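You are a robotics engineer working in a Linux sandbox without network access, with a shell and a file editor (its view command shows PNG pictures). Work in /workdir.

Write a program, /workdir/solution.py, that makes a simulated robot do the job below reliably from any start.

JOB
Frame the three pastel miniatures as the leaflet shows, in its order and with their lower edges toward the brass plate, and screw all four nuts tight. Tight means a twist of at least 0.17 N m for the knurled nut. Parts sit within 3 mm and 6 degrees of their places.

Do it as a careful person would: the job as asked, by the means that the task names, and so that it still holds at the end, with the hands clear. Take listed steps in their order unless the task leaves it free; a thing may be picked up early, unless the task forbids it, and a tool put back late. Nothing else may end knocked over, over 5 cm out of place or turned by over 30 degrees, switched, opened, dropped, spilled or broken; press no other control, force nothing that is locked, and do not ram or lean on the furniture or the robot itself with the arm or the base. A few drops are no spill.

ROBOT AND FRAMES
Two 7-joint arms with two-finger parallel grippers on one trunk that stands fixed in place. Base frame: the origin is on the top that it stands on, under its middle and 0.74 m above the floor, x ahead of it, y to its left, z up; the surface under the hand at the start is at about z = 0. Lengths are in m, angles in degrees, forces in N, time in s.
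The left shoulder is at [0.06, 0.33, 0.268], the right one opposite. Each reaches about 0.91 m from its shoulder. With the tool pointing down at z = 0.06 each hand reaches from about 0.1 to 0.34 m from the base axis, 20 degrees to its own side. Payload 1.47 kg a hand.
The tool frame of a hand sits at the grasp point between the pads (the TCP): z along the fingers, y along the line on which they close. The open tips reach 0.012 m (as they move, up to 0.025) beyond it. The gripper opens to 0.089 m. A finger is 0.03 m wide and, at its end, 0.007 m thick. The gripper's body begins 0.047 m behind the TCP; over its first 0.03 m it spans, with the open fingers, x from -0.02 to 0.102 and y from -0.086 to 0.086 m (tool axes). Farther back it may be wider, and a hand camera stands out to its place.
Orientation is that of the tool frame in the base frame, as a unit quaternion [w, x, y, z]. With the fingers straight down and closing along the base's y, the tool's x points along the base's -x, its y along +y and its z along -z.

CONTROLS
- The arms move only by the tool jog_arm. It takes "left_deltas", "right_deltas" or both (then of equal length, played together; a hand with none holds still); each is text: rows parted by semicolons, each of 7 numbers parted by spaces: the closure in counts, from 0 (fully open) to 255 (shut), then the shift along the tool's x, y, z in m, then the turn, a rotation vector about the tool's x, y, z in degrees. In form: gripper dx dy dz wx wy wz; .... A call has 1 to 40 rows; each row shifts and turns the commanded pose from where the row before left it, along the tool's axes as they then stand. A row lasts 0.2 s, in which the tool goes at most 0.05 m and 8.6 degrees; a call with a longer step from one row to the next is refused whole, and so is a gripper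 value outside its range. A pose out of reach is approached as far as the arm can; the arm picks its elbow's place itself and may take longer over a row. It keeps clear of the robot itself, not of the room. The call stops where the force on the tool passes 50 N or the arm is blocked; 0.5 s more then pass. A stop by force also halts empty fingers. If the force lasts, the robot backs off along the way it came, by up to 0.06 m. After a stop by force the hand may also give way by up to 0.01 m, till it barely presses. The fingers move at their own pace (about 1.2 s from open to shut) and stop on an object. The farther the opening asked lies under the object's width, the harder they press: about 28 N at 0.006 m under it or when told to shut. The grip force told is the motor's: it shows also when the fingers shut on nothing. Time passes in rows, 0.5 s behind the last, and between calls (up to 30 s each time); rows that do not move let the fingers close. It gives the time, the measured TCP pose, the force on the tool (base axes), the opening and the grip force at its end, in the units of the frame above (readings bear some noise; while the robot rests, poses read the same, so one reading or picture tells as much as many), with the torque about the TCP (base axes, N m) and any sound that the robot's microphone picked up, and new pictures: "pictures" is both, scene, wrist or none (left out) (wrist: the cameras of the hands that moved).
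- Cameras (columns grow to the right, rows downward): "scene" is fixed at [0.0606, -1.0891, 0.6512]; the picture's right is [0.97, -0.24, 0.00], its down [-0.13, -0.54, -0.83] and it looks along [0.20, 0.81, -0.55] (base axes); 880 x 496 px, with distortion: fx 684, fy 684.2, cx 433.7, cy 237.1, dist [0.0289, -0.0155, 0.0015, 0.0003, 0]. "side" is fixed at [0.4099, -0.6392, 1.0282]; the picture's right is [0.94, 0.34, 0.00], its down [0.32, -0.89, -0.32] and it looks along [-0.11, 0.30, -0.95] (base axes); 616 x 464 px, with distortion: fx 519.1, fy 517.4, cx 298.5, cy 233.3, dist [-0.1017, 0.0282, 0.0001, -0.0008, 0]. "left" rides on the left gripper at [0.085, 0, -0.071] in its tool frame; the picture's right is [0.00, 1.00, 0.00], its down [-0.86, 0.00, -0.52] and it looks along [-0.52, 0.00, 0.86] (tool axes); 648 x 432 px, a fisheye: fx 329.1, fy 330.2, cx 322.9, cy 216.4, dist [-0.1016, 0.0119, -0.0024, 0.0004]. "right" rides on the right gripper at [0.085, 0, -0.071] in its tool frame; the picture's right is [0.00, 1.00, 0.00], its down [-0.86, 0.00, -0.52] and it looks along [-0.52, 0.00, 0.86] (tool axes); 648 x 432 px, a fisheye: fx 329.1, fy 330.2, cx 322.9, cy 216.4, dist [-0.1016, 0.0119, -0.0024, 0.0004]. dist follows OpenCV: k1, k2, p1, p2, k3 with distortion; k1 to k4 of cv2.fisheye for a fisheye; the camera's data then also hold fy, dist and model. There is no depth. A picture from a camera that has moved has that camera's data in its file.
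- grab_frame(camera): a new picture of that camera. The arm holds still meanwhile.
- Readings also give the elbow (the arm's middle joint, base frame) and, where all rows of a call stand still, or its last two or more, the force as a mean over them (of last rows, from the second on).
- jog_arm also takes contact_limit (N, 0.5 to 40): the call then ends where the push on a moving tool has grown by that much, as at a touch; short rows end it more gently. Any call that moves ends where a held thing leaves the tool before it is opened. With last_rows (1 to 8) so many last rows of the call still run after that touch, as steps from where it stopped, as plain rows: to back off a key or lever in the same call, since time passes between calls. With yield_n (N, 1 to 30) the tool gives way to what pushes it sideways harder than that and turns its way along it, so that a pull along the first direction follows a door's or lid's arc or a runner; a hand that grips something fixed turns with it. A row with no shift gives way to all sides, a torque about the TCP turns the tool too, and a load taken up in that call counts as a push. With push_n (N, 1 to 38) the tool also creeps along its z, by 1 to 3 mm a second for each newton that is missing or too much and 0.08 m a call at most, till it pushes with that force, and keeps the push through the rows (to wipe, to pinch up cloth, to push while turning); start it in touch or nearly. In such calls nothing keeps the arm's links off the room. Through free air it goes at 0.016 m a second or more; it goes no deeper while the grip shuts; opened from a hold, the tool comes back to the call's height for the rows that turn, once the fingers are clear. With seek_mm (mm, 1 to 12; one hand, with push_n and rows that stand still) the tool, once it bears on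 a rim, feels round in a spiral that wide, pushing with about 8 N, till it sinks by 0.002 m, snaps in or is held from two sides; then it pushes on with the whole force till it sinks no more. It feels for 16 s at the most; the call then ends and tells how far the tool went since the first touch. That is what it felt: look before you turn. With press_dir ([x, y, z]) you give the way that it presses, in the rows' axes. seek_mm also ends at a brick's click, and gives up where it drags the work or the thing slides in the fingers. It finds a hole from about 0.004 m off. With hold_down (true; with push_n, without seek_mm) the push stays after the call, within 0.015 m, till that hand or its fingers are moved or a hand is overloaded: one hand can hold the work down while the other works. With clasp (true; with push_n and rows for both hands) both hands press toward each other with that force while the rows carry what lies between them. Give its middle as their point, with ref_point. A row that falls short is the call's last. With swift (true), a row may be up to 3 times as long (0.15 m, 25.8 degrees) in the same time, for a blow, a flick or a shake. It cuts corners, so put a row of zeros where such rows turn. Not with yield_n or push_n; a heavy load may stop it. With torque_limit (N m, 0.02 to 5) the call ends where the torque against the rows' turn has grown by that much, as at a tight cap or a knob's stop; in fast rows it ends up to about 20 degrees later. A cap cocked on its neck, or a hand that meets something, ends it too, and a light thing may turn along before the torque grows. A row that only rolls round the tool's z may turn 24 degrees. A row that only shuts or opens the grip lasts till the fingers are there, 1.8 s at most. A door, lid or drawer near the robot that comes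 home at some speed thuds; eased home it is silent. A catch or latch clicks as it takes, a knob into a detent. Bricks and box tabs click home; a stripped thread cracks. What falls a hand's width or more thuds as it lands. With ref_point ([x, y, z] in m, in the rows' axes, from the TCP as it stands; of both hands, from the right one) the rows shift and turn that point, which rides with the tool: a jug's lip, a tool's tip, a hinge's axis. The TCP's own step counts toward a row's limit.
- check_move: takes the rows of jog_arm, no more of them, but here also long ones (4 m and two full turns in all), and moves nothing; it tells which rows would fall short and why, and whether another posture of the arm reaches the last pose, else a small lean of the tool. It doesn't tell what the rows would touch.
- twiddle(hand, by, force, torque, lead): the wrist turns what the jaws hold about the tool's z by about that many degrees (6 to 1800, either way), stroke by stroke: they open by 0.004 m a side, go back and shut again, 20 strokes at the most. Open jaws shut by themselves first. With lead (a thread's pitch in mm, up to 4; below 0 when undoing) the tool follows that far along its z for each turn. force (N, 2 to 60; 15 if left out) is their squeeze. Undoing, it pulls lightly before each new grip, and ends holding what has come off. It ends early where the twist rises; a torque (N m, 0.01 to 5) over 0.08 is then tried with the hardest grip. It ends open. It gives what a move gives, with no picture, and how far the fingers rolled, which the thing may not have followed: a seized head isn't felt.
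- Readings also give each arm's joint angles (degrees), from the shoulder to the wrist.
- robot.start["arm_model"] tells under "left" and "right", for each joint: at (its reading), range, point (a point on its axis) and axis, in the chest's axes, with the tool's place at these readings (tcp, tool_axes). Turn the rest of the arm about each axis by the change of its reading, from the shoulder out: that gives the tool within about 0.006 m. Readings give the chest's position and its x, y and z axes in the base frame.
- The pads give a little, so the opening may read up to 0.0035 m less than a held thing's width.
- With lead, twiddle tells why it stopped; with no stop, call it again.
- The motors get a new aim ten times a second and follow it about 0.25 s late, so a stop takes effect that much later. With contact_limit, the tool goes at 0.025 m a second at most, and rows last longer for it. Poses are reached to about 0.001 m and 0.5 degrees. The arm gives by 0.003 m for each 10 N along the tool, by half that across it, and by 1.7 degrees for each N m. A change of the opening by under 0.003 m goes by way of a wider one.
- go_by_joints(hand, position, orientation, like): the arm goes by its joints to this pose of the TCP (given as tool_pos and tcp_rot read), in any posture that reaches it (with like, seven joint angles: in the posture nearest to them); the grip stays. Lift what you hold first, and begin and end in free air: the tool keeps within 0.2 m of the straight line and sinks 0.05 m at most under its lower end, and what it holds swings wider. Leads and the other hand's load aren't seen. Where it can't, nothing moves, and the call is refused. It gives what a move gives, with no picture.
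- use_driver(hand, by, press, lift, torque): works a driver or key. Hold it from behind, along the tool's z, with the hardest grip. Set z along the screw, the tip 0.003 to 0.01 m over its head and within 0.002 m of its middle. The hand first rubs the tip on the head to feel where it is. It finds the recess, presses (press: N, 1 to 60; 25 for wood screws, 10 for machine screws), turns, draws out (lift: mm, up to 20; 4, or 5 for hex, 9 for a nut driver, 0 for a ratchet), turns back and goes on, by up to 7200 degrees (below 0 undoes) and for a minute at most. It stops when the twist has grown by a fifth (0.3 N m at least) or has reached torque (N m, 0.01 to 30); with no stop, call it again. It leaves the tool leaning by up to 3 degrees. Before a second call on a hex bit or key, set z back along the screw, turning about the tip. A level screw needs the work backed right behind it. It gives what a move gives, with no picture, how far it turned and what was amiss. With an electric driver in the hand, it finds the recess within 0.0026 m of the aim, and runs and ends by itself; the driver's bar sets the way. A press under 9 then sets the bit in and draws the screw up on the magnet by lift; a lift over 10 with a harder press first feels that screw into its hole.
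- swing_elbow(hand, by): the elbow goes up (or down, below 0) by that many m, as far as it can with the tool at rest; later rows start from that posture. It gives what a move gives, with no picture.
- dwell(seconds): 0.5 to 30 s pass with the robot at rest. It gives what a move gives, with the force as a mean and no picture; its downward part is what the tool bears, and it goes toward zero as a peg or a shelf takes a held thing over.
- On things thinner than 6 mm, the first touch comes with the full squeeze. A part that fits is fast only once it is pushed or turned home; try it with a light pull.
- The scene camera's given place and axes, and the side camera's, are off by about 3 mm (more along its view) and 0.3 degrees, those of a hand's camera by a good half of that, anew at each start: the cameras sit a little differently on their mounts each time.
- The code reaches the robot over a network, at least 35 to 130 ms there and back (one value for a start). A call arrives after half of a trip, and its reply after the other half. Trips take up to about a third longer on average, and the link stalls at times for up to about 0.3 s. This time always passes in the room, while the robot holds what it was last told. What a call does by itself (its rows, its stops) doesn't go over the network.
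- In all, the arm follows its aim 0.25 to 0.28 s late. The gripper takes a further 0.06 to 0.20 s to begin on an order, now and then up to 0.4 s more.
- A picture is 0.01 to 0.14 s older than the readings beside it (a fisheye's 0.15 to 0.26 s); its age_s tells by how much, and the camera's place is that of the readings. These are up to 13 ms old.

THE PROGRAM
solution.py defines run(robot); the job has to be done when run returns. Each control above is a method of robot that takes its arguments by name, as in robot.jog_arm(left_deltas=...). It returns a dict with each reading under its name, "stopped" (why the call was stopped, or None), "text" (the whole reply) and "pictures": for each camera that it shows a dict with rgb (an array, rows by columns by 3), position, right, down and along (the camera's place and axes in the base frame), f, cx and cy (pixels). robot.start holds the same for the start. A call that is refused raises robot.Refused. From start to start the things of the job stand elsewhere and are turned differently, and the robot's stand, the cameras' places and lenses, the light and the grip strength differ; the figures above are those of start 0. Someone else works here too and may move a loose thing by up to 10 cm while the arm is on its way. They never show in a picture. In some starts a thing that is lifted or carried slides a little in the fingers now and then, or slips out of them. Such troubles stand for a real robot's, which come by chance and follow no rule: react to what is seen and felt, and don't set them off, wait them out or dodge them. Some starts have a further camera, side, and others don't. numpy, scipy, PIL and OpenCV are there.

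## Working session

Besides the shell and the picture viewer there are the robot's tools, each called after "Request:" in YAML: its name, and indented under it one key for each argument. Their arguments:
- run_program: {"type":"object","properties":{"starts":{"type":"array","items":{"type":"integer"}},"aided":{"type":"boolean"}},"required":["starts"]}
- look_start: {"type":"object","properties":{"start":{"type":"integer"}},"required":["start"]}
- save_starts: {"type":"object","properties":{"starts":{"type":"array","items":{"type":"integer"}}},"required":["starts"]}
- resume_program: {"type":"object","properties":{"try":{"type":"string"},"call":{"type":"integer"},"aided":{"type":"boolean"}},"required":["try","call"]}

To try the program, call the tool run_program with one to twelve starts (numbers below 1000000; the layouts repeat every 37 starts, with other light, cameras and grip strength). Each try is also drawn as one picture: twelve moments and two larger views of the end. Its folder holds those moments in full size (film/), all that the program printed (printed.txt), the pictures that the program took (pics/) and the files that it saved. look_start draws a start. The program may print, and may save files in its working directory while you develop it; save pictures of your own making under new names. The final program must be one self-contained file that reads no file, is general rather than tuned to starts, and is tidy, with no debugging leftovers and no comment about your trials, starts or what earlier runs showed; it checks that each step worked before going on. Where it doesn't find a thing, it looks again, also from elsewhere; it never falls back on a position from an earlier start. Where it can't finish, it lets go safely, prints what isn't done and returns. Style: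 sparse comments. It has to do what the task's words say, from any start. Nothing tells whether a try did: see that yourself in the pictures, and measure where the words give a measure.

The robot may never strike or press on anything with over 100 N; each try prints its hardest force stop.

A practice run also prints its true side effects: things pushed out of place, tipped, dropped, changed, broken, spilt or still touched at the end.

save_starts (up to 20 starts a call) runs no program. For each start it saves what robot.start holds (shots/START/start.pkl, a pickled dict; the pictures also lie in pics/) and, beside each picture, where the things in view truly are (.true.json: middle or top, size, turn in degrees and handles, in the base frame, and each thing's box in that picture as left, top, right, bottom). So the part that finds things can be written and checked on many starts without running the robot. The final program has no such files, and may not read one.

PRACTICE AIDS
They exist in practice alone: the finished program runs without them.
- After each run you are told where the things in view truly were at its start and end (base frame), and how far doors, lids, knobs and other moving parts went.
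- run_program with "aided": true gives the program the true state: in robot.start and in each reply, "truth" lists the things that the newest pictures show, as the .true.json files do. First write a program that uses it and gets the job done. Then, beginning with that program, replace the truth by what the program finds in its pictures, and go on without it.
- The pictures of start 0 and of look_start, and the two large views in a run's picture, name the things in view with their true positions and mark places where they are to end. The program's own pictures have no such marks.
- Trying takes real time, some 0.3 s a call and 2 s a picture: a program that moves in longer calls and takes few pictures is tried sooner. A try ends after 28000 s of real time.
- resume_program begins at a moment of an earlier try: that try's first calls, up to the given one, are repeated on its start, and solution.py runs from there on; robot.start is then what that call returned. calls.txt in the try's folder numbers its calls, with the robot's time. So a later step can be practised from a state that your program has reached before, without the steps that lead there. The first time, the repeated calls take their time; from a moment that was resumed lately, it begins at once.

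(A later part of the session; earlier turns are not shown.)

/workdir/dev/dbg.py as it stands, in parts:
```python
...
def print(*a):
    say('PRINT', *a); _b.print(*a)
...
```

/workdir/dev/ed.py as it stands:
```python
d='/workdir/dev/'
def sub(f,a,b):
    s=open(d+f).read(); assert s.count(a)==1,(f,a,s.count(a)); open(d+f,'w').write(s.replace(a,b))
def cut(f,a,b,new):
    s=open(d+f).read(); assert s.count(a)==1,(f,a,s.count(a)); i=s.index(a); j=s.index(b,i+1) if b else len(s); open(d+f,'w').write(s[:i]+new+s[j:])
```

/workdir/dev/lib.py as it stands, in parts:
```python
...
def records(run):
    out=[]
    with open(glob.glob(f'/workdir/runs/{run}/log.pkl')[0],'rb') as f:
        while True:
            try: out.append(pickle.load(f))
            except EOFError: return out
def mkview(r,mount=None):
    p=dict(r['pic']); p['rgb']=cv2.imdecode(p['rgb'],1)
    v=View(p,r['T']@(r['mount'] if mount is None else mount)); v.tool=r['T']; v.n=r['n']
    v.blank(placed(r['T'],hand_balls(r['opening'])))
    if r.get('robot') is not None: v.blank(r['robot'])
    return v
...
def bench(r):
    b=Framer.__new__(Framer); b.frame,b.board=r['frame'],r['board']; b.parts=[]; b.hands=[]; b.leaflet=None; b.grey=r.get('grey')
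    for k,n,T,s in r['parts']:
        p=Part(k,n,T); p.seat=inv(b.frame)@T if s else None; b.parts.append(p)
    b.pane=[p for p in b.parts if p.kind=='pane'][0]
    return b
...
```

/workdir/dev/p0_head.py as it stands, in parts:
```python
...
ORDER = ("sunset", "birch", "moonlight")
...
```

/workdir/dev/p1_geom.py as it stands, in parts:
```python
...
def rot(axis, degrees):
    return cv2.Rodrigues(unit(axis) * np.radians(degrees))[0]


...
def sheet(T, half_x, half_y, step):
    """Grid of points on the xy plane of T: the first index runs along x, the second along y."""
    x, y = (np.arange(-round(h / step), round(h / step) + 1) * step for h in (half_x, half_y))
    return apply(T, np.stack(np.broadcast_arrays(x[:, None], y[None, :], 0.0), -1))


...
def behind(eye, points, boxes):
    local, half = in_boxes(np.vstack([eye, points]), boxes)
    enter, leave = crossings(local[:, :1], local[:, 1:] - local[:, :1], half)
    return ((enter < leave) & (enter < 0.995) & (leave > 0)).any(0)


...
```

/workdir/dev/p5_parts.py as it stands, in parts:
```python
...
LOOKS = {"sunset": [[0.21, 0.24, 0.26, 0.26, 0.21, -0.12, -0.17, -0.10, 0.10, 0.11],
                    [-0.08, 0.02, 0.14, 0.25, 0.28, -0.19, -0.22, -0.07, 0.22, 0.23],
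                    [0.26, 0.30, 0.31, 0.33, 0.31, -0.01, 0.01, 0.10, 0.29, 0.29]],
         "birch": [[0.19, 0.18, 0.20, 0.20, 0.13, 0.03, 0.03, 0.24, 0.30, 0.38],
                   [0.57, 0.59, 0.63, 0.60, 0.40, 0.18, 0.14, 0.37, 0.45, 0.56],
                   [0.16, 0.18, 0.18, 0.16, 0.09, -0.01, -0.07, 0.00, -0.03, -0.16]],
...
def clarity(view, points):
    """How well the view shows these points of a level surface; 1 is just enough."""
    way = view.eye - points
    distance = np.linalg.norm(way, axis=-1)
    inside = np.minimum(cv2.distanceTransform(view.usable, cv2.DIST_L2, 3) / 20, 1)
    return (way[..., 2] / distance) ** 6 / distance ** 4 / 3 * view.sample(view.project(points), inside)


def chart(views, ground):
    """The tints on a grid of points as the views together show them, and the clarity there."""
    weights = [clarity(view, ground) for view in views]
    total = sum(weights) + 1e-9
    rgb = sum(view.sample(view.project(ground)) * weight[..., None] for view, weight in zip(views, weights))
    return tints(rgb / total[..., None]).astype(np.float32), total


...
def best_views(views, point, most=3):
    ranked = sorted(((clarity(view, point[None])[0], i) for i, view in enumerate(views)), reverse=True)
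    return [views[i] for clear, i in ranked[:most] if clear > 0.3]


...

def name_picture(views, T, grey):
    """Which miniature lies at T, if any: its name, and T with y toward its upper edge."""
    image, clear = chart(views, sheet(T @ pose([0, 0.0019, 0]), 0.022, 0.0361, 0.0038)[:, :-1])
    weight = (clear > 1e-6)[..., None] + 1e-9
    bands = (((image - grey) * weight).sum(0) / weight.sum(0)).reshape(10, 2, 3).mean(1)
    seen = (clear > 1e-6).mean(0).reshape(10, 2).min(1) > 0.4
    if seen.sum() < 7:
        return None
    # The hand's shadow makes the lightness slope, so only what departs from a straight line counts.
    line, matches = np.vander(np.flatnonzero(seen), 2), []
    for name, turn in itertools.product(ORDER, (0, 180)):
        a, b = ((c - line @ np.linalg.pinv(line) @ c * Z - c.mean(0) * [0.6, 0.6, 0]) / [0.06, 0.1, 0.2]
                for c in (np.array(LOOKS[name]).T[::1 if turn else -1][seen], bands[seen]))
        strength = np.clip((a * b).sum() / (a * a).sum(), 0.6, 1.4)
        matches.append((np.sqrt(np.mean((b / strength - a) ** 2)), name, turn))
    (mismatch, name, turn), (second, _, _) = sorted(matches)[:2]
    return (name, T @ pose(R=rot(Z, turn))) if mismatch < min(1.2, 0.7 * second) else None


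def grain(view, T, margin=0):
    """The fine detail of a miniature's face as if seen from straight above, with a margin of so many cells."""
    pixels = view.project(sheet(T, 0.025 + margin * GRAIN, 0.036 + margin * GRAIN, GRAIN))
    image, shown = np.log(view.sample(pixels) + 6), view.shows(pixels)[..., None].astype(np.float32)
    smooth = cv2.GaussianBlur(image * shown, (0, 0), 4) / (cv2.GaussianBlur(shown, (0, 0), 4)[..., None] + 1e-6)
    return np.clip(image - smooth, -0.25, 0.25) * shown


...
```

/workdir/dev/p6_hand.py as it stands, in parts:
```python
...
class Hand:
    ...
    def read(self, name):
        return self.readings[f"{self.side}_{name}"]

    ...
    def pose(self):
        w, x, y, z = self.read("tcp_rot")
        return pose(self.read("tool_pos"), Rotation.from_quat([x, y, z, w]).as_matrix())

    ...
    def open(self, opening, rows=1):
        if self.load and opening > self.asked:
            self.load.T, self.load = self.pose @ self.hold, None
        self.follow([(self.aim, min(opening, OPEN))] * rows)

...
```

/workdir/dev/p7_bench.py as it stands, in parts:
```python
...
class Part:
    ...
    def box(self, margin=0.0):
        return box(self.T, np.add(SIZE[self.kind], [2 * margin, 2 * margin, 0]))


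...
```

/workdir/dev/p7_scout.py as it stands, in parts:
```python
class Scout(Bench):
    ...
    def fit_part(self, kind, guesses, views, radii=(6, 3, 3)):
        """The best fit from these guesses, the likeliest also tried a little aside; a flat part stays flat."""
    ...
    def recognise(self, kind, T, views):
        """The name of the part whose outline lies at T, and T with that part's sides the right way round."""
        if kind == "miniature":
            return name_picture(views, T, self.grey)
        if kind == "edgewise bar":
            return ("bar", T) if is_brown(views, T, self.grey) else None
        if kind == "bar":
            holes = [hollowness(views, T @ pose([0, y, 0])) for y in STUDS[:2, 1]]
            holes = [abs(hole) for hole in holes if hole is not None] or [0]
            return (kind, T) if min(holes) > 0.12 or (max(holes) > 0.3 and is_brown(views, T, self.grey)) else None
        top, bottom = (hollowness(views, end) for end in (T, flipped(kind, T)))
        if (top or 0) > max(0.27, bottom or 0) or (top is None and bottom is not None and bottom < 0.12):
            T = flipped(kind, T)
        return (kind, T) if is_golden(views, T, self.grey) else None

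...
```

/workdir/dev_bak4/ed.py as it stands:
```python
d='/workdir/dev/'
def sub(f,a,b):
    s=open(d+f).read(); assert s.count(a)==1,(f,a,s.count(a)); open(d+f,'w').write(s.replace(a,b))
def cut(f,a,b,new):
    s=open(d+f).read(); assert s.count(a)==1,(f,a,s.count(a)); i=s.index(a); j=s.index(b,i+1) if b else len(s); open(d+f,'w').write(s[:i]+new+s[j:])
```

```bash
cd /workdir; cat dev/p9_job.py; cat dev/lib.py dev/t_d4.py dev/t_d5.py
```

```text
# ---------------------------------------------------------------- the pane

class EdgeGrip:
    """Holds the pane by its near edge, one finger under it, skewed so that the wrist keeps clear of the robot.

    The lower finger's deeper side crosses that edge at x, with its tip in by depth."""
    WIDE, SHUT = 0.056, SIZE["pane"][2]

    def __init__(self, skew, side, x, depth):
        self.skew, self.side, self.x, self.depth = skew, side, x, depth
        ahead = rot(Z, -skew) @ Y
        self.R = from_axes(np.cross(-side * Z, ahead), -side * Z, ahead)
        self.T = self.tool(np.eye(4), 0, self.SHUT, depth)

    @classmethod
    def planned(cls, skew, shift):
        side, slant = np.sign(skew), np.radians(skew)
        return cls(skew, side, shift - side * 0.015 / np.cos(slant), 0.021 + 0.015 * abs(np.tan(slant)))

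    def as_held(self, hold):
        tool = inv(hold)
        tip = apply(tool, [-0.015, 0, reach(self.SHUT)])
        depth = (tip[1] + SIZE["pane"][1] / 2) / tool[1, 2]
        return EdgeGrip(90 - heading(tool[:3, 2]), self.side, tip[0] - depth * tool[0, 2], depth)

    def tool(self, pane, dip, opening, depth):
        edge = pose([self.x, -SIZE["pane"][1] / 2, -self.SHUT], rot(np.cross(Z, self.R[:, 2]), dip) @ self.R)
        return pane @ edge @ pose([0.015, -self.side * opening / 2, depth - reach(opening)])

    def path(self, pane, hinge, keys):
        """Tool poses and openings through keys of the pane's tilt, the fingers' dip, opening and depth."""
        keys = np.array(keys, float)
        steps = [np.linspace(a, b, 2 + int(np.max(np.abs(b - a) / [1.5, 2, 0.004, 0.002])))[1:]
                 for a, b in zip(keys, keys[1:])]
        return [(self.tool(tipped(pane, hinge, tilt), dip, opening, depth), opening)
                for tilt, dip, opening, depth in np.vstack([keys[:1], *steps])]

    def lift(self, pane):
        return self.path(pane, 0.035, [(0, 26, self.WIDE, self.depth), (5, 17, self.WIDE, self.depth),
                                       (15, 0, self.WIDE, self.depth), (15, 0, 0.012, self.depth)])

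    def taking(self, pane):
        outside, lift = self.tool(pane, 26, self.WIDE, -0.012), self.lift(pane)
        return [raised(outside, 0.04), outside, lift[0][0], lift[-1][0], raised(lift[-1][0], 0.08)]

    def putting(self, seat):
        down = self.lowering(seat)
        return [over_studs(seat, 0.06) @ self.T, down[0][0], down[-1][0], backed(down[-1][0], 0.04)]

    def lowering(self, seat):
        return self.path(seat, 0.058, [(TILT, 0, self.SHUT, self.depth), (TILT, 6, 0.016, self.depth),
                                       (TILT - 0.5, 14, 0.036, self.depth - 0.004), (8, 20, 0.052, 0.016),
                                       (0, 27, 0.052, 0.009)])


TILT = 12
PANE_SEAT = pose([0, 0, SIZE["bar"][2] + SIZE["pane"][2]])


def tipped(pane, hinge, tilt):
    """The pane with its near edge raised about a line on its underside."""
    return pane @ turned_about([0, hinge, -SIZE["pane"][2]], X, -tilt)


def over_studs(seat, height):
    """The tipped pane with its far holes straight over their studs."""
    T, hole = tipped(seat, 0.058, TILT), [0, STUDS[1, 1], -SIZE["pane"][2] / 2]
    return shifted(T, (apply(seat, hole) - apply(T, hole)) * [1, 1, 0] + height * Z)


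class Framer(Handler):
    pane_home = None

    def pane_plan(self):
        """The hand and grip with the most room to take the pane to the studs, and the pane as it faces them."""
        plans, pane, seat = [], self.pane, self.frame @ PANE_SEAT
        for shift in (0, 0.012, -0.012, 0.025, -0.025):
            for hand, turn, skew in itertools.product(self.hands, (0, 180), (10, 20, 28, 35, -10, -20, -28, -35)):
                grip, space = EdgeGrip.planned(skew, shift), self.space(hand, pane, alone=True)
                T, wide = pane.T @ pose(R=rot(Z, turn)), hand_balls(grip.WIDE)
                take, put = grip.taking(T), grip.putting(seat)
                if min(space.tool_room(at, wide) for at in take[1:3]) < 0.002:
                    continue
                first = space.posture(take, wide)
                found = first is not None and space.carry(space.follow(first, take)[-1], take[-1], put,
                                                          loaded_shape("pane", grip.SHUT, inv(grip.T)))
                if found:
                    room = min(space.ease(first, take), space.ease(found[1], put), 0.025)
                    plans.append((room - 0.0005 * len(found[0]) - abs(skew) / 9000, hand, grip, T))
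            if plans and max(plan[0] for plan in plans) > 0.008:
                break
        if not plans:
            raise Trouble("no hand can take the pane to the frame")
        return max(plans, key=lambda plan: plan[0])[1:]

    def take_pane(self):
        pane, views = self.pane, []
        for point in apply(pane.T, [[0, 0, 0], [0.08, 0, 0], [-0.08, 0, 0]]):
            hand = self.by_reach(point)[0]
            self.park(self.other(hand))
            views += filter(None, [self.look_at(hand, point, 0.2)])
        self.notice(views, pane.middle, 0.22)
        if not self.find_pane(views) and not self.find_pane(self.look_round(pane.middle)):
            raise Trouble("the pane is not to be seen")
        hand, grip, pane.T = self.pane_plan()
        self.pane_home = pane.T
        self.park(self.other(hand))
        hand.open(grip.WIDE)
        _, outside, under, *_ = poses = grip.taking(pane.T)
        if not self.go(hand, *poses):
            raise Trouble("the hand has no way to the pane")
        hand.move(raised(outside, -0.003))
        if hand.feel(raised(under, -0.003), 4) > 0.002:
            raise Trouble("the finger met something on its way under the pane")
        hand.follow(grip.lift(pane.T))
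        hand.open(0, rows=3)
        if not hand.holds:
            raise Trouble("the fingers did not close on the pane")
        hand.load, hand.hold, hand.grip, pane.T = pane, inv(grip.T) @ pose([0, 0.008, 0]), grip, None
        hand.move(poses[-1], step=0.012)
        return hand

    def fit_pane(self, views, guess):
        """Finds the pane by those of its edges that show against plain ground; also how much of its far edge shows."""
        frame = np.vstack([rectangle(0, 0, 0.1312, 0.0612, z)[:, 0] for z in (-0.015, 0)]
                          + [rectangle(0, 0, 0.129, 0.059, SIZE["bar"][2])[:, 0]])
        rim = [point + np.array([[0.008], [-0.008]]) * along + np.array([[[0.003]], [[-0.003]]]) * out
               for point, along, out in BOARD_EDGES]
        solids = [apply(self.frame, frame)] + [apply(self.board, patch.reshape(-1, 3)) for patch in rim]
        views, best = [view.without(solids) for view in views], (guess, 0.0, 0.0)
        for off in sorted(itertools.product((0, 1, -1), (0, 1, -1, 2, -2), (0, 1, -1)), key=np.linalg.norm):
            start = guess @ pose([0.006 * off[0], 0.006 * off[1], 0], rot(Z, 3 * off[2]))
            T, support = fit(views, start, pane_outline, veiled_inside, [0.01, 0.01, 0.002, 1.5, 1, 5], (12, 6, 3),
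                             faint=0.04)
            far = fit(views, T, far_edge_outline, veiled_inside, np.zeros(6), (3,), faint=0.04)[1]
            best = max(best, (T, support, far), key=lambda found: found[1] + found[2] - 25 * gap(found[0], guess)[0])
            if min(best[1:]) > 0.7:
                break
        return best

    def watch_pane(self, hand):
        """The other hand measures the held pane and the frame in the same pictures, from over each far corner.

        Tells whether it finds the pane where it was thought to be."""
        T, watcher, views = hand.pose @ hand.hold, self.other(hand), []
        for side in sorted((1, -1), key=lambda side: np.linalg.norm(apply(T, side * X) - watcher.aim[:3, 3])):
            corner = apply(T, [[0.13 * side, 0.06, 0], [0.13 * side, 0.02, 0], [0.09 * side, 0.06, 0]])
            tries = (self.look_from(watcher, apply(self.frame, [x * side, 0.015, 0.18]), corner)
                     for x in (0.085, 0.04, 0, -0.04))
            views += itertools.islice(filter(None, tries), 1)
        self.check_frame(views)
        T, support, far = self.fit_pane(views, T)
        if support < 0.45:
            return False
        # A far edge that does not show lies over the frame, so the pane is nearer than it was thought to be.
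        before, hand.hold = hand.hold, inv(hand.pose) @ T @ pose([0, -0.006 * (far < 0.25), 0])
        return gap(before, hand.hold)[0] < 0.003

    def hook_pane(self, hand, seat):
        """Lets the far holes down on their studs; tells whether both went on."""
        hand.move(over_studs(seat, 0.015) @ inv(hand.hold))
        free = hand.strain()
        for _ in range(4):
            short = hand.feel(over_studs(seat, 0.001) @ inv(hand.hold), 4)
            push = hand.strain() - free
            if push[2] > 2.5 or abs(push[3:] @ seat[:3, 1]) > 0.22:
                return False
            if short < 0.001:
                return True
        return False

    def lay_pane(self, hand):
        pane, grip = hand.load, hand.grip
        self.carry(hand, *grip.putting(self.frame @ PANE_SEAT))
        hand.move(over_studs(self.frame @ PANE_SEAT, 0.028) @ inv(hand.hold), step=0.015)
        self.watch_pane(hand)
        for aside in (0 * X, 0 * X, -X, X, -Y, Y, -2 * X, 2 * X, -2 * Y, 2 * Y):
            for height in (0.017, 0.021, 0.025):
                hand.move(over_studs(self.frame @ PANE_SEAT, height) @ inv(hand.hold), step=0.015)
                if self.watch_pane(hand):
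                    break
            self.try_park(self.other(hand))
            seat = self.frame @ PANE_SEAT @ pose(0.001 * aside)
            if self.hook_pane(hand, seat):
                break
        else:
            raise Trouble("the pane does not go onto the studs")
        down = grip.as_held(hand.hold).lowering(seat)
        hand.load = None
        hand.follow(down)
        pane.T = seat
        self.withdraw(hand)
        self.park(self.other(self.main))
        if abs(self.touch(self.main, PANE_SEAT[:3, 3], 5)) > 0.0025:
            raise Trouble("the pane does not lie on the bars")
        pane.seat = PANE_SEAT

    def put_pane_back(self, hand):
        grip = hand.grip.as_held(hand.hold)
        _, outside, _, lifted, top = grip.taking(self.pane_home)
        self.carry(hand, top, lifted)
        hand.move(lifted, step=0.012)
        hand.load, self.pane.T = None, self.pane_home
        hand.follow(grip.lift(self.pane_home)[::-1] + [(raised(outside, -0.003), grip.WIDE)])

    def withdraw(self, hand):
        """Backs the empty hand out from between the parts, and up."""
        if hand.holds:
            hand.open(hand.read("opening") + 0.012, rows=2)
        if hand.pose[2, 3] < 0.1:
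            with contextlib.suppress(Trouble):
                hand.move(backed(hand.aim, 0.024), step=0.01)
            hand.move(raised(hand.aim, 0.045), step=0.015)

    def empty_hands(self):
        for hand in self.hands:
            with contextlib.suppress(Trouble):
                if hand.load is self.pane:
                    hand.move(raised(hand.aim, max(0.001, 0.1 - hand.aim[2, 3])), step=0.012)
                    self.try_park(self.other(hand))
                    self.put_pane_back(hand)
                elif hand.load:
                    hand.move(self.above(hand.load, hand.aim @ hand.hold) @ inv(hand.hold), step=0.012)
                    self.lay_down(hand)
            with contextlib.suppress(Trouble):
                if hand.load:
                    hand.feel(raised(hand.aim, -0.12), 3)
                    self.let_go(hand, 0.012)
                self.withdraw(hand)

    def mount(self, part):
        if part is self.pane:
            return self.lay_pane(self.take_pane())
        for seat in self.seats(part) if part.kind == "nut" and tilt_of(part.T) < 15 else ():
            if part.seat is None and np.linalg.norm((part.middle - seat[:3, 3])[:2]) < 0.003:
                self.start_nut(part, inv(self.frame) @ seat)
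        if part.seat is not None:
            return self.retighten(part)
        hand, direct = self.take(part)
        if not direct:
            self.lay_down(hand)
            self.recover(part)
        elif part.kind == "nut":
            self.screw_on(hand)
        else:
            self.insert(hand)

    def recover(self, part):
        """Frees the hands, forgets the part and looks for it afresh."""
        self.empty_hands()
        if part in self.loose():
            self.parts.remove(part)
            with contextlib.suppress(Trouble):
                self.look_round(part.middle)

    def undone(self):
        """The names of the parts that are not yet in place, in the leaflet's order."""
        done = collections.Counter(p.name for p in self.seated() if p.kind != "nut" or p.tight)
        return [name for name, count in NEEDED.items() for _ in range(count - done[name])]

    def assemble(self):
        tries = collections.Counter()
        while self.undone():
            name, left = self.undone()[0], len(self.undone())
            tries[left] += 1
            if tries[left] > 10:
                raise Trouble(f"the {name} could not be put in")
            started = [p for p in self.seated() if p.kind == "nut" and not p.tight]
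            part = self.pane if name == "pane" else started[0] if started else self.find(name)
            try:
                self.mount(part)
            except Trouble as trouble:
                print(f"Trying again: {trouble}.")
                self.recover(part)


def run(robot):
    framer = Framer(robot)
    try:
        framer.survey()
        framer.assemble()
    except Trouble as trouble:
        print(f"Stopped: {trouble}. Not done: {', '.join(framer.undone())}.")
        framer.empty_hands()
    for hand in framer.hands if framer.board is not None else ():
        framer.try_park(hand)
import pickle,sys,os,glob,time,json
sys.path.insert(0,'/workdir/dev')
from mont import mont
exec(''.join(open(f).read() for f in sorted(glob.glob('/workdir/dev/p[0-9]_*.py'))))
np.set_printoptions(precision=3,suppress=True,linewidth=200)
def records(run):
    out=[]
    with open(glob.glob(f'/workdir/runs/{run}/log.pkl')[0],'rb') as f:
        while True:
            try: out.append(pickle.load(f))
            except EOFError: return out
def mkview(r,mount=None):
    p=dict(r['pic']); p['rgb']=cv2.imdecode(p['rgb'],1)
    v=View(p,r['T']@(r['mount'] if mount is None else mount)); v.tool=r['T']; v.n=r['n']
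    v.blank(placed(r['T'],hand_balls(r['opening'])))
    if r.get('robot') is not None: v.blank(r['robot'])
    return v
def bgr(im): return np.clip(im,0,255).astype(np.uint8)[...,::-1].copy()
def show(run,idx,cols=3,scale=1,out='/workdir/v/a.png',mask=False):
    R=records(run); ims=[]
    for i in idx:
        v=mkview(R[i]); im=v.rgb.copy()
        if mask: im[v.usable==0]+=(60,0,0)
        ims.append(bgr(im))
    mont(ims,cols,out,scale,list(idx))
def overlay(v,items,centre,size=0.09,px=420,gamma=0.6):
    """crop of a view round a 3D point, with outlines drawn"""
    c=v.project(centre); d=np.linalg.norm(centre-v.eye); half=min(size/d*v.focal[0]*0.6,260); k=px/2/half
    M=np.array([[k,0,px/2-k*c[0]],[0,k,px/2-k*c[1]]])
    im=cv2.warpAffine(bgr(255*(v.rgb/255)**gamma),M,(px,px),flags=cv2.INTER_CUBIC)
    for T,outline,col in items:
        e=outline(apply(inv(T),v.eye)); p=v.project(apply(T,e[:,0])); ok=v.shows(p)
        for q in (p[ok]@M[:,:2].T+M[:,2]): cv2.circle(im,(int(q[0]*8),int(q[1]*8)),8,col,-1,cv2.LINE_AA,3)
    return im
def err(A,B):
    D=inv(B)@A; return np.r_[D[:3,3]*1000,np.degrees(rotvec(D[:3,:3]))]
class _B(Bench):
    def __init__(s,r): s.board=r['board']; s.frame=r['frame']
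exec(open('/workdir/dev/aid.py').read().split('def truth_parts')[0])
def rec_truth(r):
    b=_B(r); return [truth_pose(b,t) for t in r['truth'] if t['name'].split()[0] in ORDER+('spacer','knurled')]
def shape_fit(sets,make,p0,doubt,contrast=other_colour,free=(0,1,5),faint=0.1,rounds=4):
    """sets: [(views,T)]; make(p)->outline with fixed point count; returns p"""
    p=np.array(p0,float); sets=[list(s) for s in sets]
    for it in range(rounds):
        A=np.zeros((len(p),len(p))); g=np.zeros(len(p)); rs=[]
        for s in sets:
            views,T=s; T,su=fit(views,T,make(p),contrast,doubt,(4,3),faint=faint); s[1]=T
            if su<0.6: continue
            Js=[];ys=[];ws=[]
            for v in views:
                eye=apply(inv(T),v.eye); e0=make(p)(eye); f=find_edges(v,T,make(p),contrast,3,())
                if f is None: continue
                P0=apply(T,e0[:,0]); idx=np.array([np.argmin(np.abs(P0-q).sum(1)) for q in f[0]])
                D=[]
                for k in range(len(p)):
                    e1=make(p+np.eye(len(p))[k]*1e-7)(eye)
                    D.append((((apply(T,e1[:,0])-P0)/1e-7)[idx]*f[1]).sum(1) if len(e1)==len(e0) else np.zeros(len(idx)))
                off,tr=pick_edges(f[2],f[3],f[4],np.zeros(len(idx)),0.8,faint)
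                Js.append(np.c_[motion_rows(f[0],f[1],T)[:,list(free)],np.array(D).T]); ys.append(off); ws.append(tr/(1+(off/0.7)**2)**2)
            J=np.vstack(Js); y=np.concatenate(ys); w=np.concatenate(ws); H=J.T@(w[:,None]*J)+np.eye(J.shape[1])*1e-3; b=J.T@(w*y); n=len(free)
            K=H[n:,:n]@np.linalg.inv(H[:n,:n]); A+=H[n:,n:]-K@H[:n,n:]; g+=b[n:]-K@b[:n]; rs.append(np.sqrt((w*y*y).sum()/w.sum()))
        p=p+np.linalg.solve(A+np.eye(len(p))*1e5,g); print(len(rs),'rms %.3f'%np.mean(rs),p*1000)
    return p,sets
def take_sets(runs):
    out=[]
    for run in runs:
        R=records(run)
        for i,r in enumerate(R[:-3]):
            if R[i+3]['load'] and all('take' in x['tag'] and not x['load'] for x in R[i:i+3]):
                name=R[i+3]['load']; T=min((T for n,T in rec_truth(R[i+2]) if n==name),key=lambda T:np.linalg.norm(T[:3,3]-R[i+2]['T'][:3,3]))
                out.append((run,i,name,[mkview(x) for x in R[i:i+3]],T))
    return out
def bench(r):
    b=Framer.__new__(Framer); b.frame,b.board=r['frame'],r['board']; b.parts=[]; b.hands=[]; b.leaflet=None; b.grey=r.get('grey')
    for k,n,T,s in r['parts']:
        p=Part(k,n,T); p.seat=inv(b.frame)@T if s else None; b.parts.append(p)
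    b.pane=[p for p in b.parts if p.kind=='pane'][0]
    return b
def vs_truth(p,r):
    c=[t for t in r['truth'] or [] if kind_of({'spacer':'bar','knurled':'nut','acrylic':'pane'}.get(t['name'].split()[0],t['name'].split()[0]))==p.kind.split()[-1]]
    if not c: return '?'
    m=p.middle; t=min(c,key=lambda t:np.linalg.norm(m-t['centre'])); return '%s s%.2f off %s yaw %.0f/%.0f tilt %.0f/%d'%(p.name,p.support,(1000*(m-t['centre'])).round(1),heading(p.T[:3,0]),t['yaw'],tilt_of(p.T),t['tilt'])
def offline(path,joints=None):
    """a Framer as at a checkpoint, without a robot"""
    st=pickle.load(open('/workdir/runs/'+path,'rb')); s0=pickle.load(open('/workdir/shots/0/start.pkl','rb'))
    class Rb: start={**s0,**st.get('readings',{}),'arm_model':st['arm_model']}
    b=Framer(Rb); vars(b).update(st['bench']); b.parts=[]
    for d in st['bench']['parts']: b.parts.append(Part(d['kind'],d['name'])); vars(b.parts[-1]).update(d)
    for h,d,l in zip(b.hands,st['hands'],st['loads']):
        vars(h).update(d); h.load=None if l is None else b.parts[l]
        if h.grip: g=object.__new__(globals()[h.grip[0]]); vars(g).update(h.grip[1]); h.grip=g
        if 'readings' not in st:
            L=[l for l in open('/workdir/runs/'+path.split('/')[0]+'/log.txt') if l.startswith('    %s go_ #'%h.side[0]) and int(l.split('#')[1].split()[0])<=st['n']][-1]
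            q=h.chain.solve(h.aim,np.radians([float(x) for x in L.split('[')[3].split(']')[0].split()]))
            x,y,z,w=Rotation.from_matrix(h.aim[:3,:3]).as_quat()
            h.readings.update({h.side+'_joint angles':np.degrees(q),h.side+'_tool_pos':h.aim[:3,3],h.side+'_tcp_rot':[w,x,y,z],h.side+'_opening':h.grip.width if h.load and h.load.kind!='pane' else h.asked})
    b.pane=[p for p in b.parts if p.kind=='pane'][0]
    return b
from lib import *
R=records('030_start57')
c=np.array([0.338,-0.043,0.0205])
def nm(views,T,grey):
    image, clear = chart(views, sheet(T @ pose([0, 0.0019, 0]), 0.022, 0.0361, 0.0038)[:, :-1])
    weight = (clear > 1e-6)[..., None] + 1e-9
    bands = (((image - grey) * weight).sum(0) / weight.sum(0)).reshape(10, 2, 3).mean(1)
    seen = (clear > 1e-6).mean(0).reshape(10, 2).min(1) > 0.4
    line, matches = np.vander(np.flatnonzero(seen), 2), []
    for name, turn in itertools.product(ORDER, (0, 180)):
        a, b = ((c - line @ np.linalg.pinv(line) @ c * Z - c.mean(0) * [0.6, 0.6, 0]) / [0.06, 0.1, 0.2]
                for c in (np.array(LOOKS[name]).T[::1 if turn else -1][seen], bands[seen]))
        strength = np.clip((a * b).sum() / (a * a).sum(), 0.6, 1.4)
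        matches.append((round(np.sqrt(np.mean((b / strength - a) ** 2)),2), name[:3], turn))
    return seen.sum(),sorted(matches)[:3],bands.T[:,::-1].round(2)
for idx in ((36,37,38),range(45,50),range(50,65),range(len(R)-3,len(R))):
    r=R[idx[0]]; b=bench(r); views=[mkview(R[i]) for i in idx]; V=best_views(views,c)
    T,s=b.fit_part('miniature',[pose(c,rot(Z,163))],V); print([v.n for v in V],s,*nm(V,T,b.grey),sep='\n')
    g=b.ground(c,0.15); image,clear=chart(views,g); image-=b.grey; e=edges_by_heading(image,clear>1)
    print([((1000*(g[cell]-c)).round(),yaw) for cell,yaw in spot_boxes('miniature',e,image)])
from lib import *
ims=[];labs=[]
for run,idx,c in (('030_start64',(94,),(0.459,-0.476,0.008)),('030_start42',(105,106),(0.617,-0.578,0.018)),('030_start42',(75,76),(0.694,-0.572,0.018)),('030_start41',(60,61),(0.391,-0.572,0.018)),('030_start64',(74,75,76),(0.309,-0.3,0.012))):
    R=records(run); r=R[idx[0]]; b=bench(r); V=[mkview(R[i]) for i in idx]; c=np.array(c)
    print(run,idx,R[idx[0]]['tag'][:30],[(t['centre'],t['tilt']) for t in r['truth'] if 'knurl' in t['name']])
    T0=pose(c+0.008*Z); T,s=b.fit_part('nut',[T0],V,(10,5,3)); p=b.examine('nut',c,0,best_views(V,c,6),[T])
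    print('  flat fit %.2f'%s,(1000*(middle_of('nut',T)-c)).round(1),'golden',is_golden(V,T,b.grey),'clar',[round(clarity(v,c[None])[0],1) for v in V],'hollow',hollowness(V,T),p and vs_truth(p,r))
    for v in V: ims.append(overlay(v,[(T,nut_outline,(0,255,0))],c,0.05,300)); labs.append(run[9:]+' %d'%v.n)
mont(ims,5,'/workdir/v/a.png',1,labs)
```

```bash
cd /workdir/dev; cp -r /workdir/dev /workdir/dev_bak5; python3 t_d4.py; cat t_val.py; cat t_name.py | head -40; cat dbg.py trace.py res.py fast.py drops.py
```

```text
[36, 38]
0.7198911088551998
10
[(np.float64(1.42), 'moo', 0), (np.float64(1.9), 'moo', 180), (np.float64(3.37), 'sun', 180)]
[[-0.18 -0.16 -0.15 -0.17 -0.2  -0.18 -0.23 -0.1  -0.09 -0.1 ]
 [-0.52 -0.5  -0.44 -0.52 -0.53 -0.53 -0.42 -0.17 -0.19 -0.21]
 [-1.08 -1.04 -0.96 -1.13 -1.11 -1.06 -0.52  0.01  0.    0.01]]
[(array([-0.,  0.,  2.]), 75)]
[46, 45]
0.7596052280464533
10
[(np.float64(1.36), 'moo', 0), (np.float64(1.56), 'moo', 180), (np.float64(2.8), 'sun', 180)]
[[-0.16 -0.18 -0.16 -0.18 -0.14 -0.09 -0.14 -0.1  -0.12 -0.12]
 [-0.48 -0.53 -0.46 -0.51 -0.43 -0.3  -0.29 -0.18 -0.22 -0.23]
 [-0.25 -0.22 -0.11 -0.23 -0.19 -0.08  0.06  0.26  0.15  0.15]]
[(array([-0.,  0.,  2.]), 75), (array([ 0., 82.,  2.]), 90), (array([66., 80.,  2.]), 0), (array([ 96., -96.,   2.]), 10), (array([-54.,  98.,   2.]), 0)]
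[52, 56, 50]
0.6578174219327073
10
[(np.float64(1.97), 'moo', 0), (np.float64(2.15), 'moo', 180), (np.float64(3.03), 'sun', 180)]
[[-0.15 -0.19 -0.15 -0.17 -0.16 -0.14 -0.14 -0.04 -0.03 -0.05]
 [-0.49 -0.52 -0.45 -0.47 -0.42 -0.39 -0.26 -0.07 -0.07 -0.11]
 [-1.03 -1.01 -0.93 -1.04 -0.97 -0.9  -0.49 -0.06 -0.03 -0.08]]
[(array([-0.,  0.,  2.]), 75), (array([ 108., -108.,    2.]), 85), (array([  72., -112.,    2.]), 105)]
[67, 66, 65]
0.7255520412984044
10
[(np.float64(1.3), 'moo', 0), (np.float64(1.69), 'moo', 180), (np.float64(3.11), 'sun', 180)]
[[-0.17 -0.19 -0.16 -0.18 -0.18 -0.15 -0.2  -0.1  -0.09 -0.12]
 [-0.53 -0.53 -0.47 -0.51 -0.5  -0.46 -0.39 -0.17 -0.17 -0.23]
 [-0.39 -0.36 -0.26 -0.42 -0.44 -0.44 -0.21  0.03 -0.06 -0.15]]
[(array([-0.,  0.,  2.]), 75), (array([-66.,  62.,   2.]), 90), (array([ 92., -94.,   2.]), 5), (array([-6., 60.,  2.]), 0), (array([70., 60.,  2.]), 0)]
exec(open('/workdir/dev/sv.py').read())
for run in sys.argv[1:] or SURVEYS:
    b,V,tr=survey(run); t0=time.time()
    b.notice(V); F=b.loose(); o=[]
    for n,T0 in tr:
        k=kind_of(n); c=[p for p in F if p.name==n and np.linalg.norm(middle_of(k,p.T)-middle_of(k,T0))<0.012]
        if not c: o.append(n+' MISS'); continue
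        p=c[0]; F.remove(p); d=1000*np.linalg.norm(middle_of(k,p.T)-middle_of(k,T0)); a=np.degrees(np.arccos(min(1,p.T[:3,2]@T0[:3,2]))) if k=='nut' else gap(p.T,T0)[1]
        if k=='bar': a=min(a,180-a)
        if d>1.5 or a>3: o.append('%s d%.1f a%.0f t%.0f'%(n,d,a,tilt_of(T0)))
    print(run[9:],'%.1fs'%(time.time()-t0),o,'FALSE',[(p.name,p.T[:3,3]) for p in F])
from lib import *
D=[]
for run in sorted(glob.glob('/workdir/runs/02[56]*')):
    R=records(os.path.basename(run)); grey=[r['grey'] for r in R if r.get('grey') is not None]
    if not grey: continue
    for r in R[5::2]:
        if not r['truth'] or r['board'] is None: continue
        v=mkview(r); b=bench(r)
        if b.pane.seat is not None or b.pane.T is None: continue
        for t in r['truth']:
            n=t['name'].split()[0]
            if n in ORDER and t['tilt']<2 and t['centre'][2]<0.035:
                T=pose(np.array(t['centre'])+[0,0,0.0055],rot(Z,t['yaw']))
                if clarity(v,T[None,:3,3])[0]<2: continue
                image, clear = chart([v], sheet(T @ pose([0, 0.0019, 0]), 0.022, 0.0361, 0.0038)[:, :-1])
                D.append((run[-8:],r['n'],n,image-grey[0],clear))
pickle.dump(D,open('/tmp/names.pkl','wb')); print(len(D))


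# ================================================================ development harness (not in the final file)
import pickle as _pk, time as _time, sys as _sys, traceback as _tb, builtins as _b
np.set_printoptions(precision=4, suppress=True, linewidth=220)
_log = open('log.txt', 'w'); _LOG = []; _TRUTH = {}; _T0 = _time.time(); _BENCH = []
def say(*a):
    _log.write(' '.join(str(x) for x in a) + '\n'); _log.flush()
def print(*a):
    say('PRINT', *a); _b.print(*a)
def _where(n=4):
    return '<'.join(f.name for f in _tb.extract_stack()[::-1][2:2+n] if not f.name.startswith('_'))
_N = [0]
class _Counted:
    def __init__(s, robot): s.r, s.Refused, s.start = robot, robot.Refused, dict(robot.start)
    def __getattr__(s, n):
        def f(**kw):
            r = getattr(s.r, n)(**kw); _N[0] += 1; return r
        return f
def checkpoint(tag, **extra):
    b = _BENCH[0]
    st = dict(bench={k: v for k, v in vars(b).items() if k not in ('robot', 'left', 'right', 'hands')}, n=_N[0], extra=extra, readings={k:v for k,v in b.left.readings.items() if k not in ('pictures','text')}, arm_model=b.robot.start['arm_model'],
              hands=[{k: v for k, v in vars(h).items() if k not in ('robot', 'readings', 'chain', 'load', 'waits')} for h in b.hands],
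              loads=[b.parts.index(h.load) if h.load else None for h in b.hands])
    st['bench']['parts'] = [vars(p) for p in b.parts]; st['bench'].pop('pane')
    for d in st['hands']: g = d['grip']; d['grip'] = g and (type(g).__name__, vars(g))
    _pk.dump(st, open('state_%d.pkl' % _N[0], 'wb')); say('CHECKPOINT', _N[0], tag)
def restore(robot, cls, path):
    st = _pk.load(open('/workdir/runs/' + path, 'rb')); robot.start = dict(robot.start); robot.start['arm_model'] = st['arm_model']
    b = cls(robot); _N[0] = st['n']; vars(b).update(st['bench']); b.parts = []
    for d in st['bench']['parts']:
        b.parts.append(Part(d['kind'], d['name'])); vars(b.parts[-1]).update(d)
    for h, d, l in zip(b.hands, st['hands'], st['loads']):
        vars(h).update(d); h.load = None if l is None else b.parts[l]
        if h.grip: g = object.__new__(globals()[h.grip[0]]); vars(g).update(h.grip[1]); h.grip = g
    b.pane = [p for p in b.parts if p.kind == 'pane'][0]
    return b, st['extra']
_call0 = Hand.call
def _call(self, control, **kw):
    try:
        r = _call0(self, control, **kw)
    except Trouble as e:
        say('   !!', self.side[0], control, str(e)[:200], _where(), 'o', self.read('opening'), self.pose[:3, 3], 't%.1f' % self.readings['time'], (self.readings.get('stopped') or '')[:100], kw.get(self.side + '_deltas', '').count(';') + 1); raise
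    if control != 'dwell':
        extra = {k: v for k, v in r.items() if not k.startswith(('left_', 'right_', 'chest', 'text', 'time', 'truth', 'pictures', 'stopped', 'left joints', 'right joints'))}
        st = r['stopped'] or ''
        say('   ', self.side[0], control[:3], '#%d %.0fs' % (_N[0], r['time']), self.pose[:3, 3], 'o%.4f' % self.read('opening'), 'F', self.read('ft_force'),
            np.round(np.degrees(self.joints)).astype(int) if control[:2] == 'go' else '', 'TOUCH' if 'changed by as much' in st else st[:150], extra or '', _where())
    return r
Hand.call = _call
_look0 = Hand.look
def _look(self):
    got = {}
    robot = self.robot
    class Tap:
        Refused = robot.Refused
        def __getattr__(s, n): return getattr(robot, n)
        def grab_frame(s, **kw):
            got['r'] = robot.grab_frame(**kw); return got['r']
    self.robot = Tap()
    try: v = _look0(self)
    finally: self.robot = robot
    p = dict(got['r']['pictures'][self.side]); p['rgb'] = cv2.imencode('.png', np.ascontiguousarray(p['rgb']))[1]
    tr = got['r'].get('truth'); tr = tr.get('things') if isinstance(tr, dict) else tr
    if tr: _TRUTH['now'] = tr
    b = _BENCH[0] if _BENCH else None
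    v.n = len(_LOG)
    rec = dict(n=len(_LOG), tag=_where(6), side=self.side, T=self.pose, mount=self.mount, opening=self.read('opening'), pic=p, truth=tr, time=self.readings['time'],
               load=self.load and self.load.name, hold=self.hold, frame=b and b.frame, grey=b and b.grey, board=b and b.board,
               parts=b and [(q.kind, q.name, q.T, q.seat is not None) for q in b.parts],
               robot=b and np.vstack([MAST, b.other(self).balls(True), self.balls()[:26]]))
    _LOG.append(rec['n'])
    with open('log.pkl', 'ab') as f: _pk.dump(rec, f)
    say('    view', rec['n'], self.side[0], rec['tag'])
    return v
Hand.look = _look
_init0 = Bench.__init__
def _init(self, robot):
    _init0(self, _Counted(robot)); _BENCH[:] = [self]
Bench.__init__ = _init
def err(A,B):
    D=inv(B)@A; return np.r_[D[:3,3]*1000,np.degrees(rotvec(D[:3,:3]))].round(2)
def tell(*words):
    say('   TRUTH',[(t['name'][:7],t['centre'],t['yaw'],t['tilt']) for t in _TRUTH.get('now',[]) if any(w in t['name'] for w in words)])

def _wrap(cls,name,after=None,before=None):
    f=getattr(cls,name)
    def g(self,*a,**k):
        if before: before(self,*a,**k)
        try: r=f(self,*a,**k)
        except Trouble as e:
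            if not getattr(e,'told',0): say('TROUBLE in',name,e); e.told=1
            raise
        if after: after(self,r,*a,**k)
        return r
    g.__name__='_g'; g.__code__=g.__code__.replace(co_name='_g'); setattr(cls,name,g)
def _true(kind,T):
    c=[t for t in _TRUTH.get('now',[]) if kind_of({'spacer':'bar','knurled':'nut','acrylic':'pane'}.get(t['name'].split()[0],t['name'].split()[0]))==kind.split()[-1]]
    if not c or T is None: return ''
    m=middle_of(kind,T); t=min(c,key=lambda t:np.linalg.norm(m-t['centre'])); return 'off %s yaw %.0f/%.0f tilt %.0f/%d'%((1000*(m-t['centre'])).round(1),heading(T[:3,0]),t['yaw'],tilt_of(T),t['tilt'])
_wrap(Framer,'mount',before=lambda s,p:say('MOUNT',p.name),after=lambda s,r,p:checkpoint(('mounted ' if p.seat is not None else 'moved ')+p.name))
_wrap(Framer,'recover',before=lambda s,p:checkpoint('recover '+p.name,part=s.parts.index(p) if p in s.parts else None))
_wrap(Scout,"notice_perched",before=lambda s,*a:setattr(s,"n0",len(s.parts)),after=lambda s,r,*a:(s.missing() or len(s.parts)>s.n0) and say("  perched; missing",s.missing(),[(p.kind,"%.2f"%p.support,_true(p.kind,p.T)) for p in s.parts[s.n0:]]))
_wrap(Scout,'survey',after=lambda s,r:(say('PANE',err(s.pane.T,s.stand),'BOARD',err(s.board,level(s.frame,0)),s.leaflet is not None),checkpoint('surveyed')))
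_wrap(Scout,'notice',after=lambda s,r,*a,**k:say('  loose',' '.join('%s%s%s'%(p.name[:3]+'E'*(p.kind[0]=='e'),(1000*p.middle).round().astype(int),'t%.0f'%tilt_of(p.T) if tilt_of(p.T)>1 else '') for p in s.loose())))
_wrap(Scout,'locate',after=lambda s,r,p,*a:say('  located',p.name,_true(p.kind,p.T)))
_wrap(Scout,'find_pane',after=lambda s,r,*a:say('  pane found',r,_true('pane',s.pane.T)))
_wrap(Handler,'take',after=lambda s,r,p:say('TOOK',p.name,r[0].side,r[0].grip.pitch,'%.1f'%r[0].grip.cost,r[1]))
_g0=Handler.gauge; Handler.gauge=lambda s,h,v:_g0(h,v)
_wrap(Handler,'gauge',before=lambda s,h,v:setattr(h,'h0',h.hold),after=lambda s,r,h,v:say('  gauged',h.load.name,'SLID' if gap(h.hold,h.h0)[0]>0.002 or gap(h.hold,h.h0)[1]>3 else '',err(h.pose@h.hold,h.pose@h.h0),_true(h.load.kind,h.pose@h.hold)))
_wrap(Handler,'sits',after=lambda s,r,p,v:r or say('  not sitting',p.name,_true(p.kind,p.T)))
_wrap(Framer,'watch_pane',before=lambda s,h:setattr(h,'h0',h.hold),after=lambda s,r,h:say('  watched',err(h.pose@h.hold,h.pose@h.h0),_true('pane',h.pose@h.hold)))
_wrap(Framer,'hook_pane',after=lambda s,r,*a:say('HOOKED',r))
_wrap(Framer,'take_pane',after=lambda s,r:(say('TOOK pane',r.side,r.grip.skew),checkpoint('pane held')))
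_wrap(Framer,'touch',after=lambda s,r,*a:say('TOUCH height %.4f'%r))
for _n in ('drag','retighten','insert','screw_on','lay_down','lay_pane','look_round','check_seats'): _wrap(Framer,_n,before=lambda s,*a,_n=_n:say('  >',_n))
_wrap(Hand,'arrive',before=lambda s,g,r:gap(g,s.pose)[0]>0.003 and say('  ARRIVE off',(1000*(s.pose-g)[:3,3]).round(1),_where(8)))
_run0=run
def run(robot):
    try: _run0(robot)
    except Exception: say('CRASH',_tb.format_exc()); _b.print('CRASH',_tb.format_exc()[-300:])
    say('END real %.0fs cpu %.0fs undone %s'%(_time.time()-_T0,_time.process_time(),_BENCH[0].undone()))

def resume(robot, path, until=None, before=None):
    b, extra = restore(robot, Framer, path)
    if until is not None:
        u0 = Framer.undone; Framer.undone = lambda s: u0(s) if len(u0(s)) > until else []
    try:
        if before: before(b)
        if extra.get('part') is not None: b.recover(b.parts[extra['part']])
        b.assemble()
    except Trouble as e: say('STOPPED', e)
    except Exception: say('CRASH', _tb.format_exc())
    say('END real %.0fs cpu %.0fs undone %s' % (_time.time() - _T0, _time.process_time(), Framer.undone(b)))
    return b

def _tighten(self, hand, nut, turns):
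    hand.call("twiddle", hand=hand.side, by=200.0, force=15, torque=TWIST, lead=1.0)
    hand.aim, hand.asked = hand.pose, hand.read("opening")
    hand.move(raised(hand.aim, 0.06), step=0.015); nut.tight = True
    nut.seat = raised(nut.seat, 0.0055); nut.T = self.frame @ nut.seat
Handler.tighten = _tighten

import os as _os, zlib as _zlib
_rng = np.random.default_rng(_zlib.crc32(_os.getcwd().encode())); _DROPS = collections.Counter(); _MOST = {'miniature': 2, 'bar': 2, 'nut': 4}
_call1 = Hand.call
def _dropcall(self, control, **kw):
    key = self.side + '_deltas'
    if control == 'jog_arm' and self.load and set(kw) == {key} and _DROPS[self.load.kind] < _MOST.get(self.load.kind, 0):
        rows = kw[key].split('; ')
        if _rng.random() < len(rows) * 0.03 and len(rows) > 3 and 'carry' in _where(8):
            i = min(36, _rng.integers(len(rows) // 3, len(rows) + 3)); _DROPS[self.load.kind] += 1
            c = int(rows[0].split()[0])
            rows = rows[:i] + ['%d 0 0 0 0 0 0' % max(0, c - 48)] * 2 + ['%d 0 0 0 0 0 0' % c] * 2
            say('INJECT drop', self.load.name, i, len(rows)); kw = {key: '; '.join(rows[:40])}
    return _call1(self, control, **kw)
Hand.call = _dropcall

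def _odd(s):
    return [(t['name'][:3], (1000 * np.array(t['centre'])).round().astype(int).tolist(), t['tilt']) for t in _TRUTH.get('now', []) if t['name'].split()[0] in ORDER + ('spacer', 'knurled')
            and not any(p.T is not None and np.linalg.norm(p.middle - t['centre']) < 0.003 for p in s.parts)]
_wrap(Scout, 'look_round', after=lambda s, r, *a: say('  unknown', _odd(s)))
```

```bash
cd /workdir/dev; python3 - <<'E'
from ed import *
cut('p5_parts.py','def name_picture(','def grain(','''def name_picture(views, T, grey, pane):
    """Which miniature lies at T, if any: its name, and T with y toward its upper edge."""
    points = sheet(T @ pose([0, 0.0019, 0]), 0.022, 0.0361, 0.0038)[:, :-1]
    image, clear = chart(views, points)
    veiled = sum(clarity(view, points) * behind(view.eye, points.reshape(-1, 3), [pane]).reshape(clear.shape)
                 for view in views) / clear
    weight = (clear > 1e-6)[..., None] + 1e-9
    seen = (clear > 1e-6).mean(0).reshape(10, 2).min(1) > 0.4
    if seen.sum() < 7:
        return None
    bands = ((np.dstack([image - grey, veiled]) * weight).sum(0) / weight.sum(0)).reshape(10, 2, 4).mean(1)[seen]
    veil = bands[:, 3:]
    # The pane pales what lies under it and the hand's shadow makes the lightness slope; neither must count.
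    shading, matches = np.c_[np.vander(np.flatnonzero(seen), 2), veil * (np.ptp(veil) > 0.3)], []
    for name, turn in itertools.product(ORDER, (0, 180)):
        look = np.array(LOOKS[name]).T[::1 if turn else -1][seen] * (1 - 0.55 * veil) - 0.04 * veil * X
        a, b = ((c - shading @ np.linalg.pinv(shading) @ c * Z - c.mean(0) * [0.6, 0.6, 0]) / [0.06, 0.1, 0.2]
                for c in (look, bands[:, :3]))
        strength = np.clip((a * b).sum() / (a * a).sum(), 0.6, 1.4)
        matches.append((np.sqrt(np.mean((b / strength - a) ** 2)), name, turn))
    (mismatch, name, turn), (second, _, _) = sorted(matches)[:2]
    return (name, T @ pose(R=rot(Z, turn))) if mismatch < min(1.2, 0.7 * second) else None


''')
sub('p7_scout.py','name_picture(views, T, self.grey)','name_picture(views, T, self.grey, self.pane.box())')
E
cat > t_d4.py <<'E'
from lib import *
import inspect
src=open('p5_parts.py').read(); i=src.index('def name_picture'); j=src.index('def grain')
exec(src[i:j].replace('def name_picture','def nm').replace('    (mismatch, name, turn), (second','    return [(round(float(a),2),b[:3],c) for a,b,c in sorted(matches)[:3]],veil.ravel().round(1)\n    (mismatch, name, turn), (second'))
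R=records('030_start57')
c=np.array([0.338,-0.043,0.0205])
for idx in ((36,),(37,),(38,),(36,37,38),range(45,50),range(50,65),range(len(R)-3,len(R))):
    r=R[idx[0]]; b=bench(r); views=[mkview(R[i]) for i in idx]; V=best_views(views,c)
    if not V: continue
    T,s=b.fit_part('miniature',[pose(c,rot(Z,163))],V); print([v.n for v in V],round(s,2),nm(V,T,b.grey,b.pane.box()))
E
python3 t_d4.py
```

```text
[36] 0.79 ([(0.45, 'moo', 0), (1.13, 'moo', 180), (3.25, 'sun', 180)], array([1. , 1. , 0.4, 0. , 0. , 0. , 0. , 0. , 0. ]))
[38] 0.88 ([(0.3, 'moo', 0), (1.11, 'moo', 180), (3.2, 'sun', 0)], array([1. , 0.9, 0.4, 0. , 0. , 0. , 0. , 0. , 0. , 0. ]))
[36, 38] 0.72 ([(0.35, 'moo', 0), (1.09, 'moo', 180), (3.09, 'sun', 180)], array([1. , 0.9, 0.6, 0.4, 0. , 0. , 0. , 0. , 0. , 0. ]))
[46, 45] 0.76 ([(0.31, 'moo', 0), (0.96, 'moo', 180), (2.45, 'sun', 180)], array([1. , 1. , 1. , 1. , 0.9, 0.4, 0.1, 0. , 0. , 0. ]))
[52, 56, 50] 0.66 ([(0.63, 'moo', 0), (1.11, 'moo', 180), (2.83, 'sun', 180)], array([1. , 1. , 1. , 0.6, 0.3, 0.1, 0.1, 0. , 0. , 0. ]))
[67, 66, 65] 0.73 ([(0.3, 'moo', 0), (0.98, 'moo', 180), (2.87, 'sun', 180)], array([1. , 1. , 0.9, 0.6, 0.3, 0.1, 0. , 0. , 0. , 0. ]))
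```

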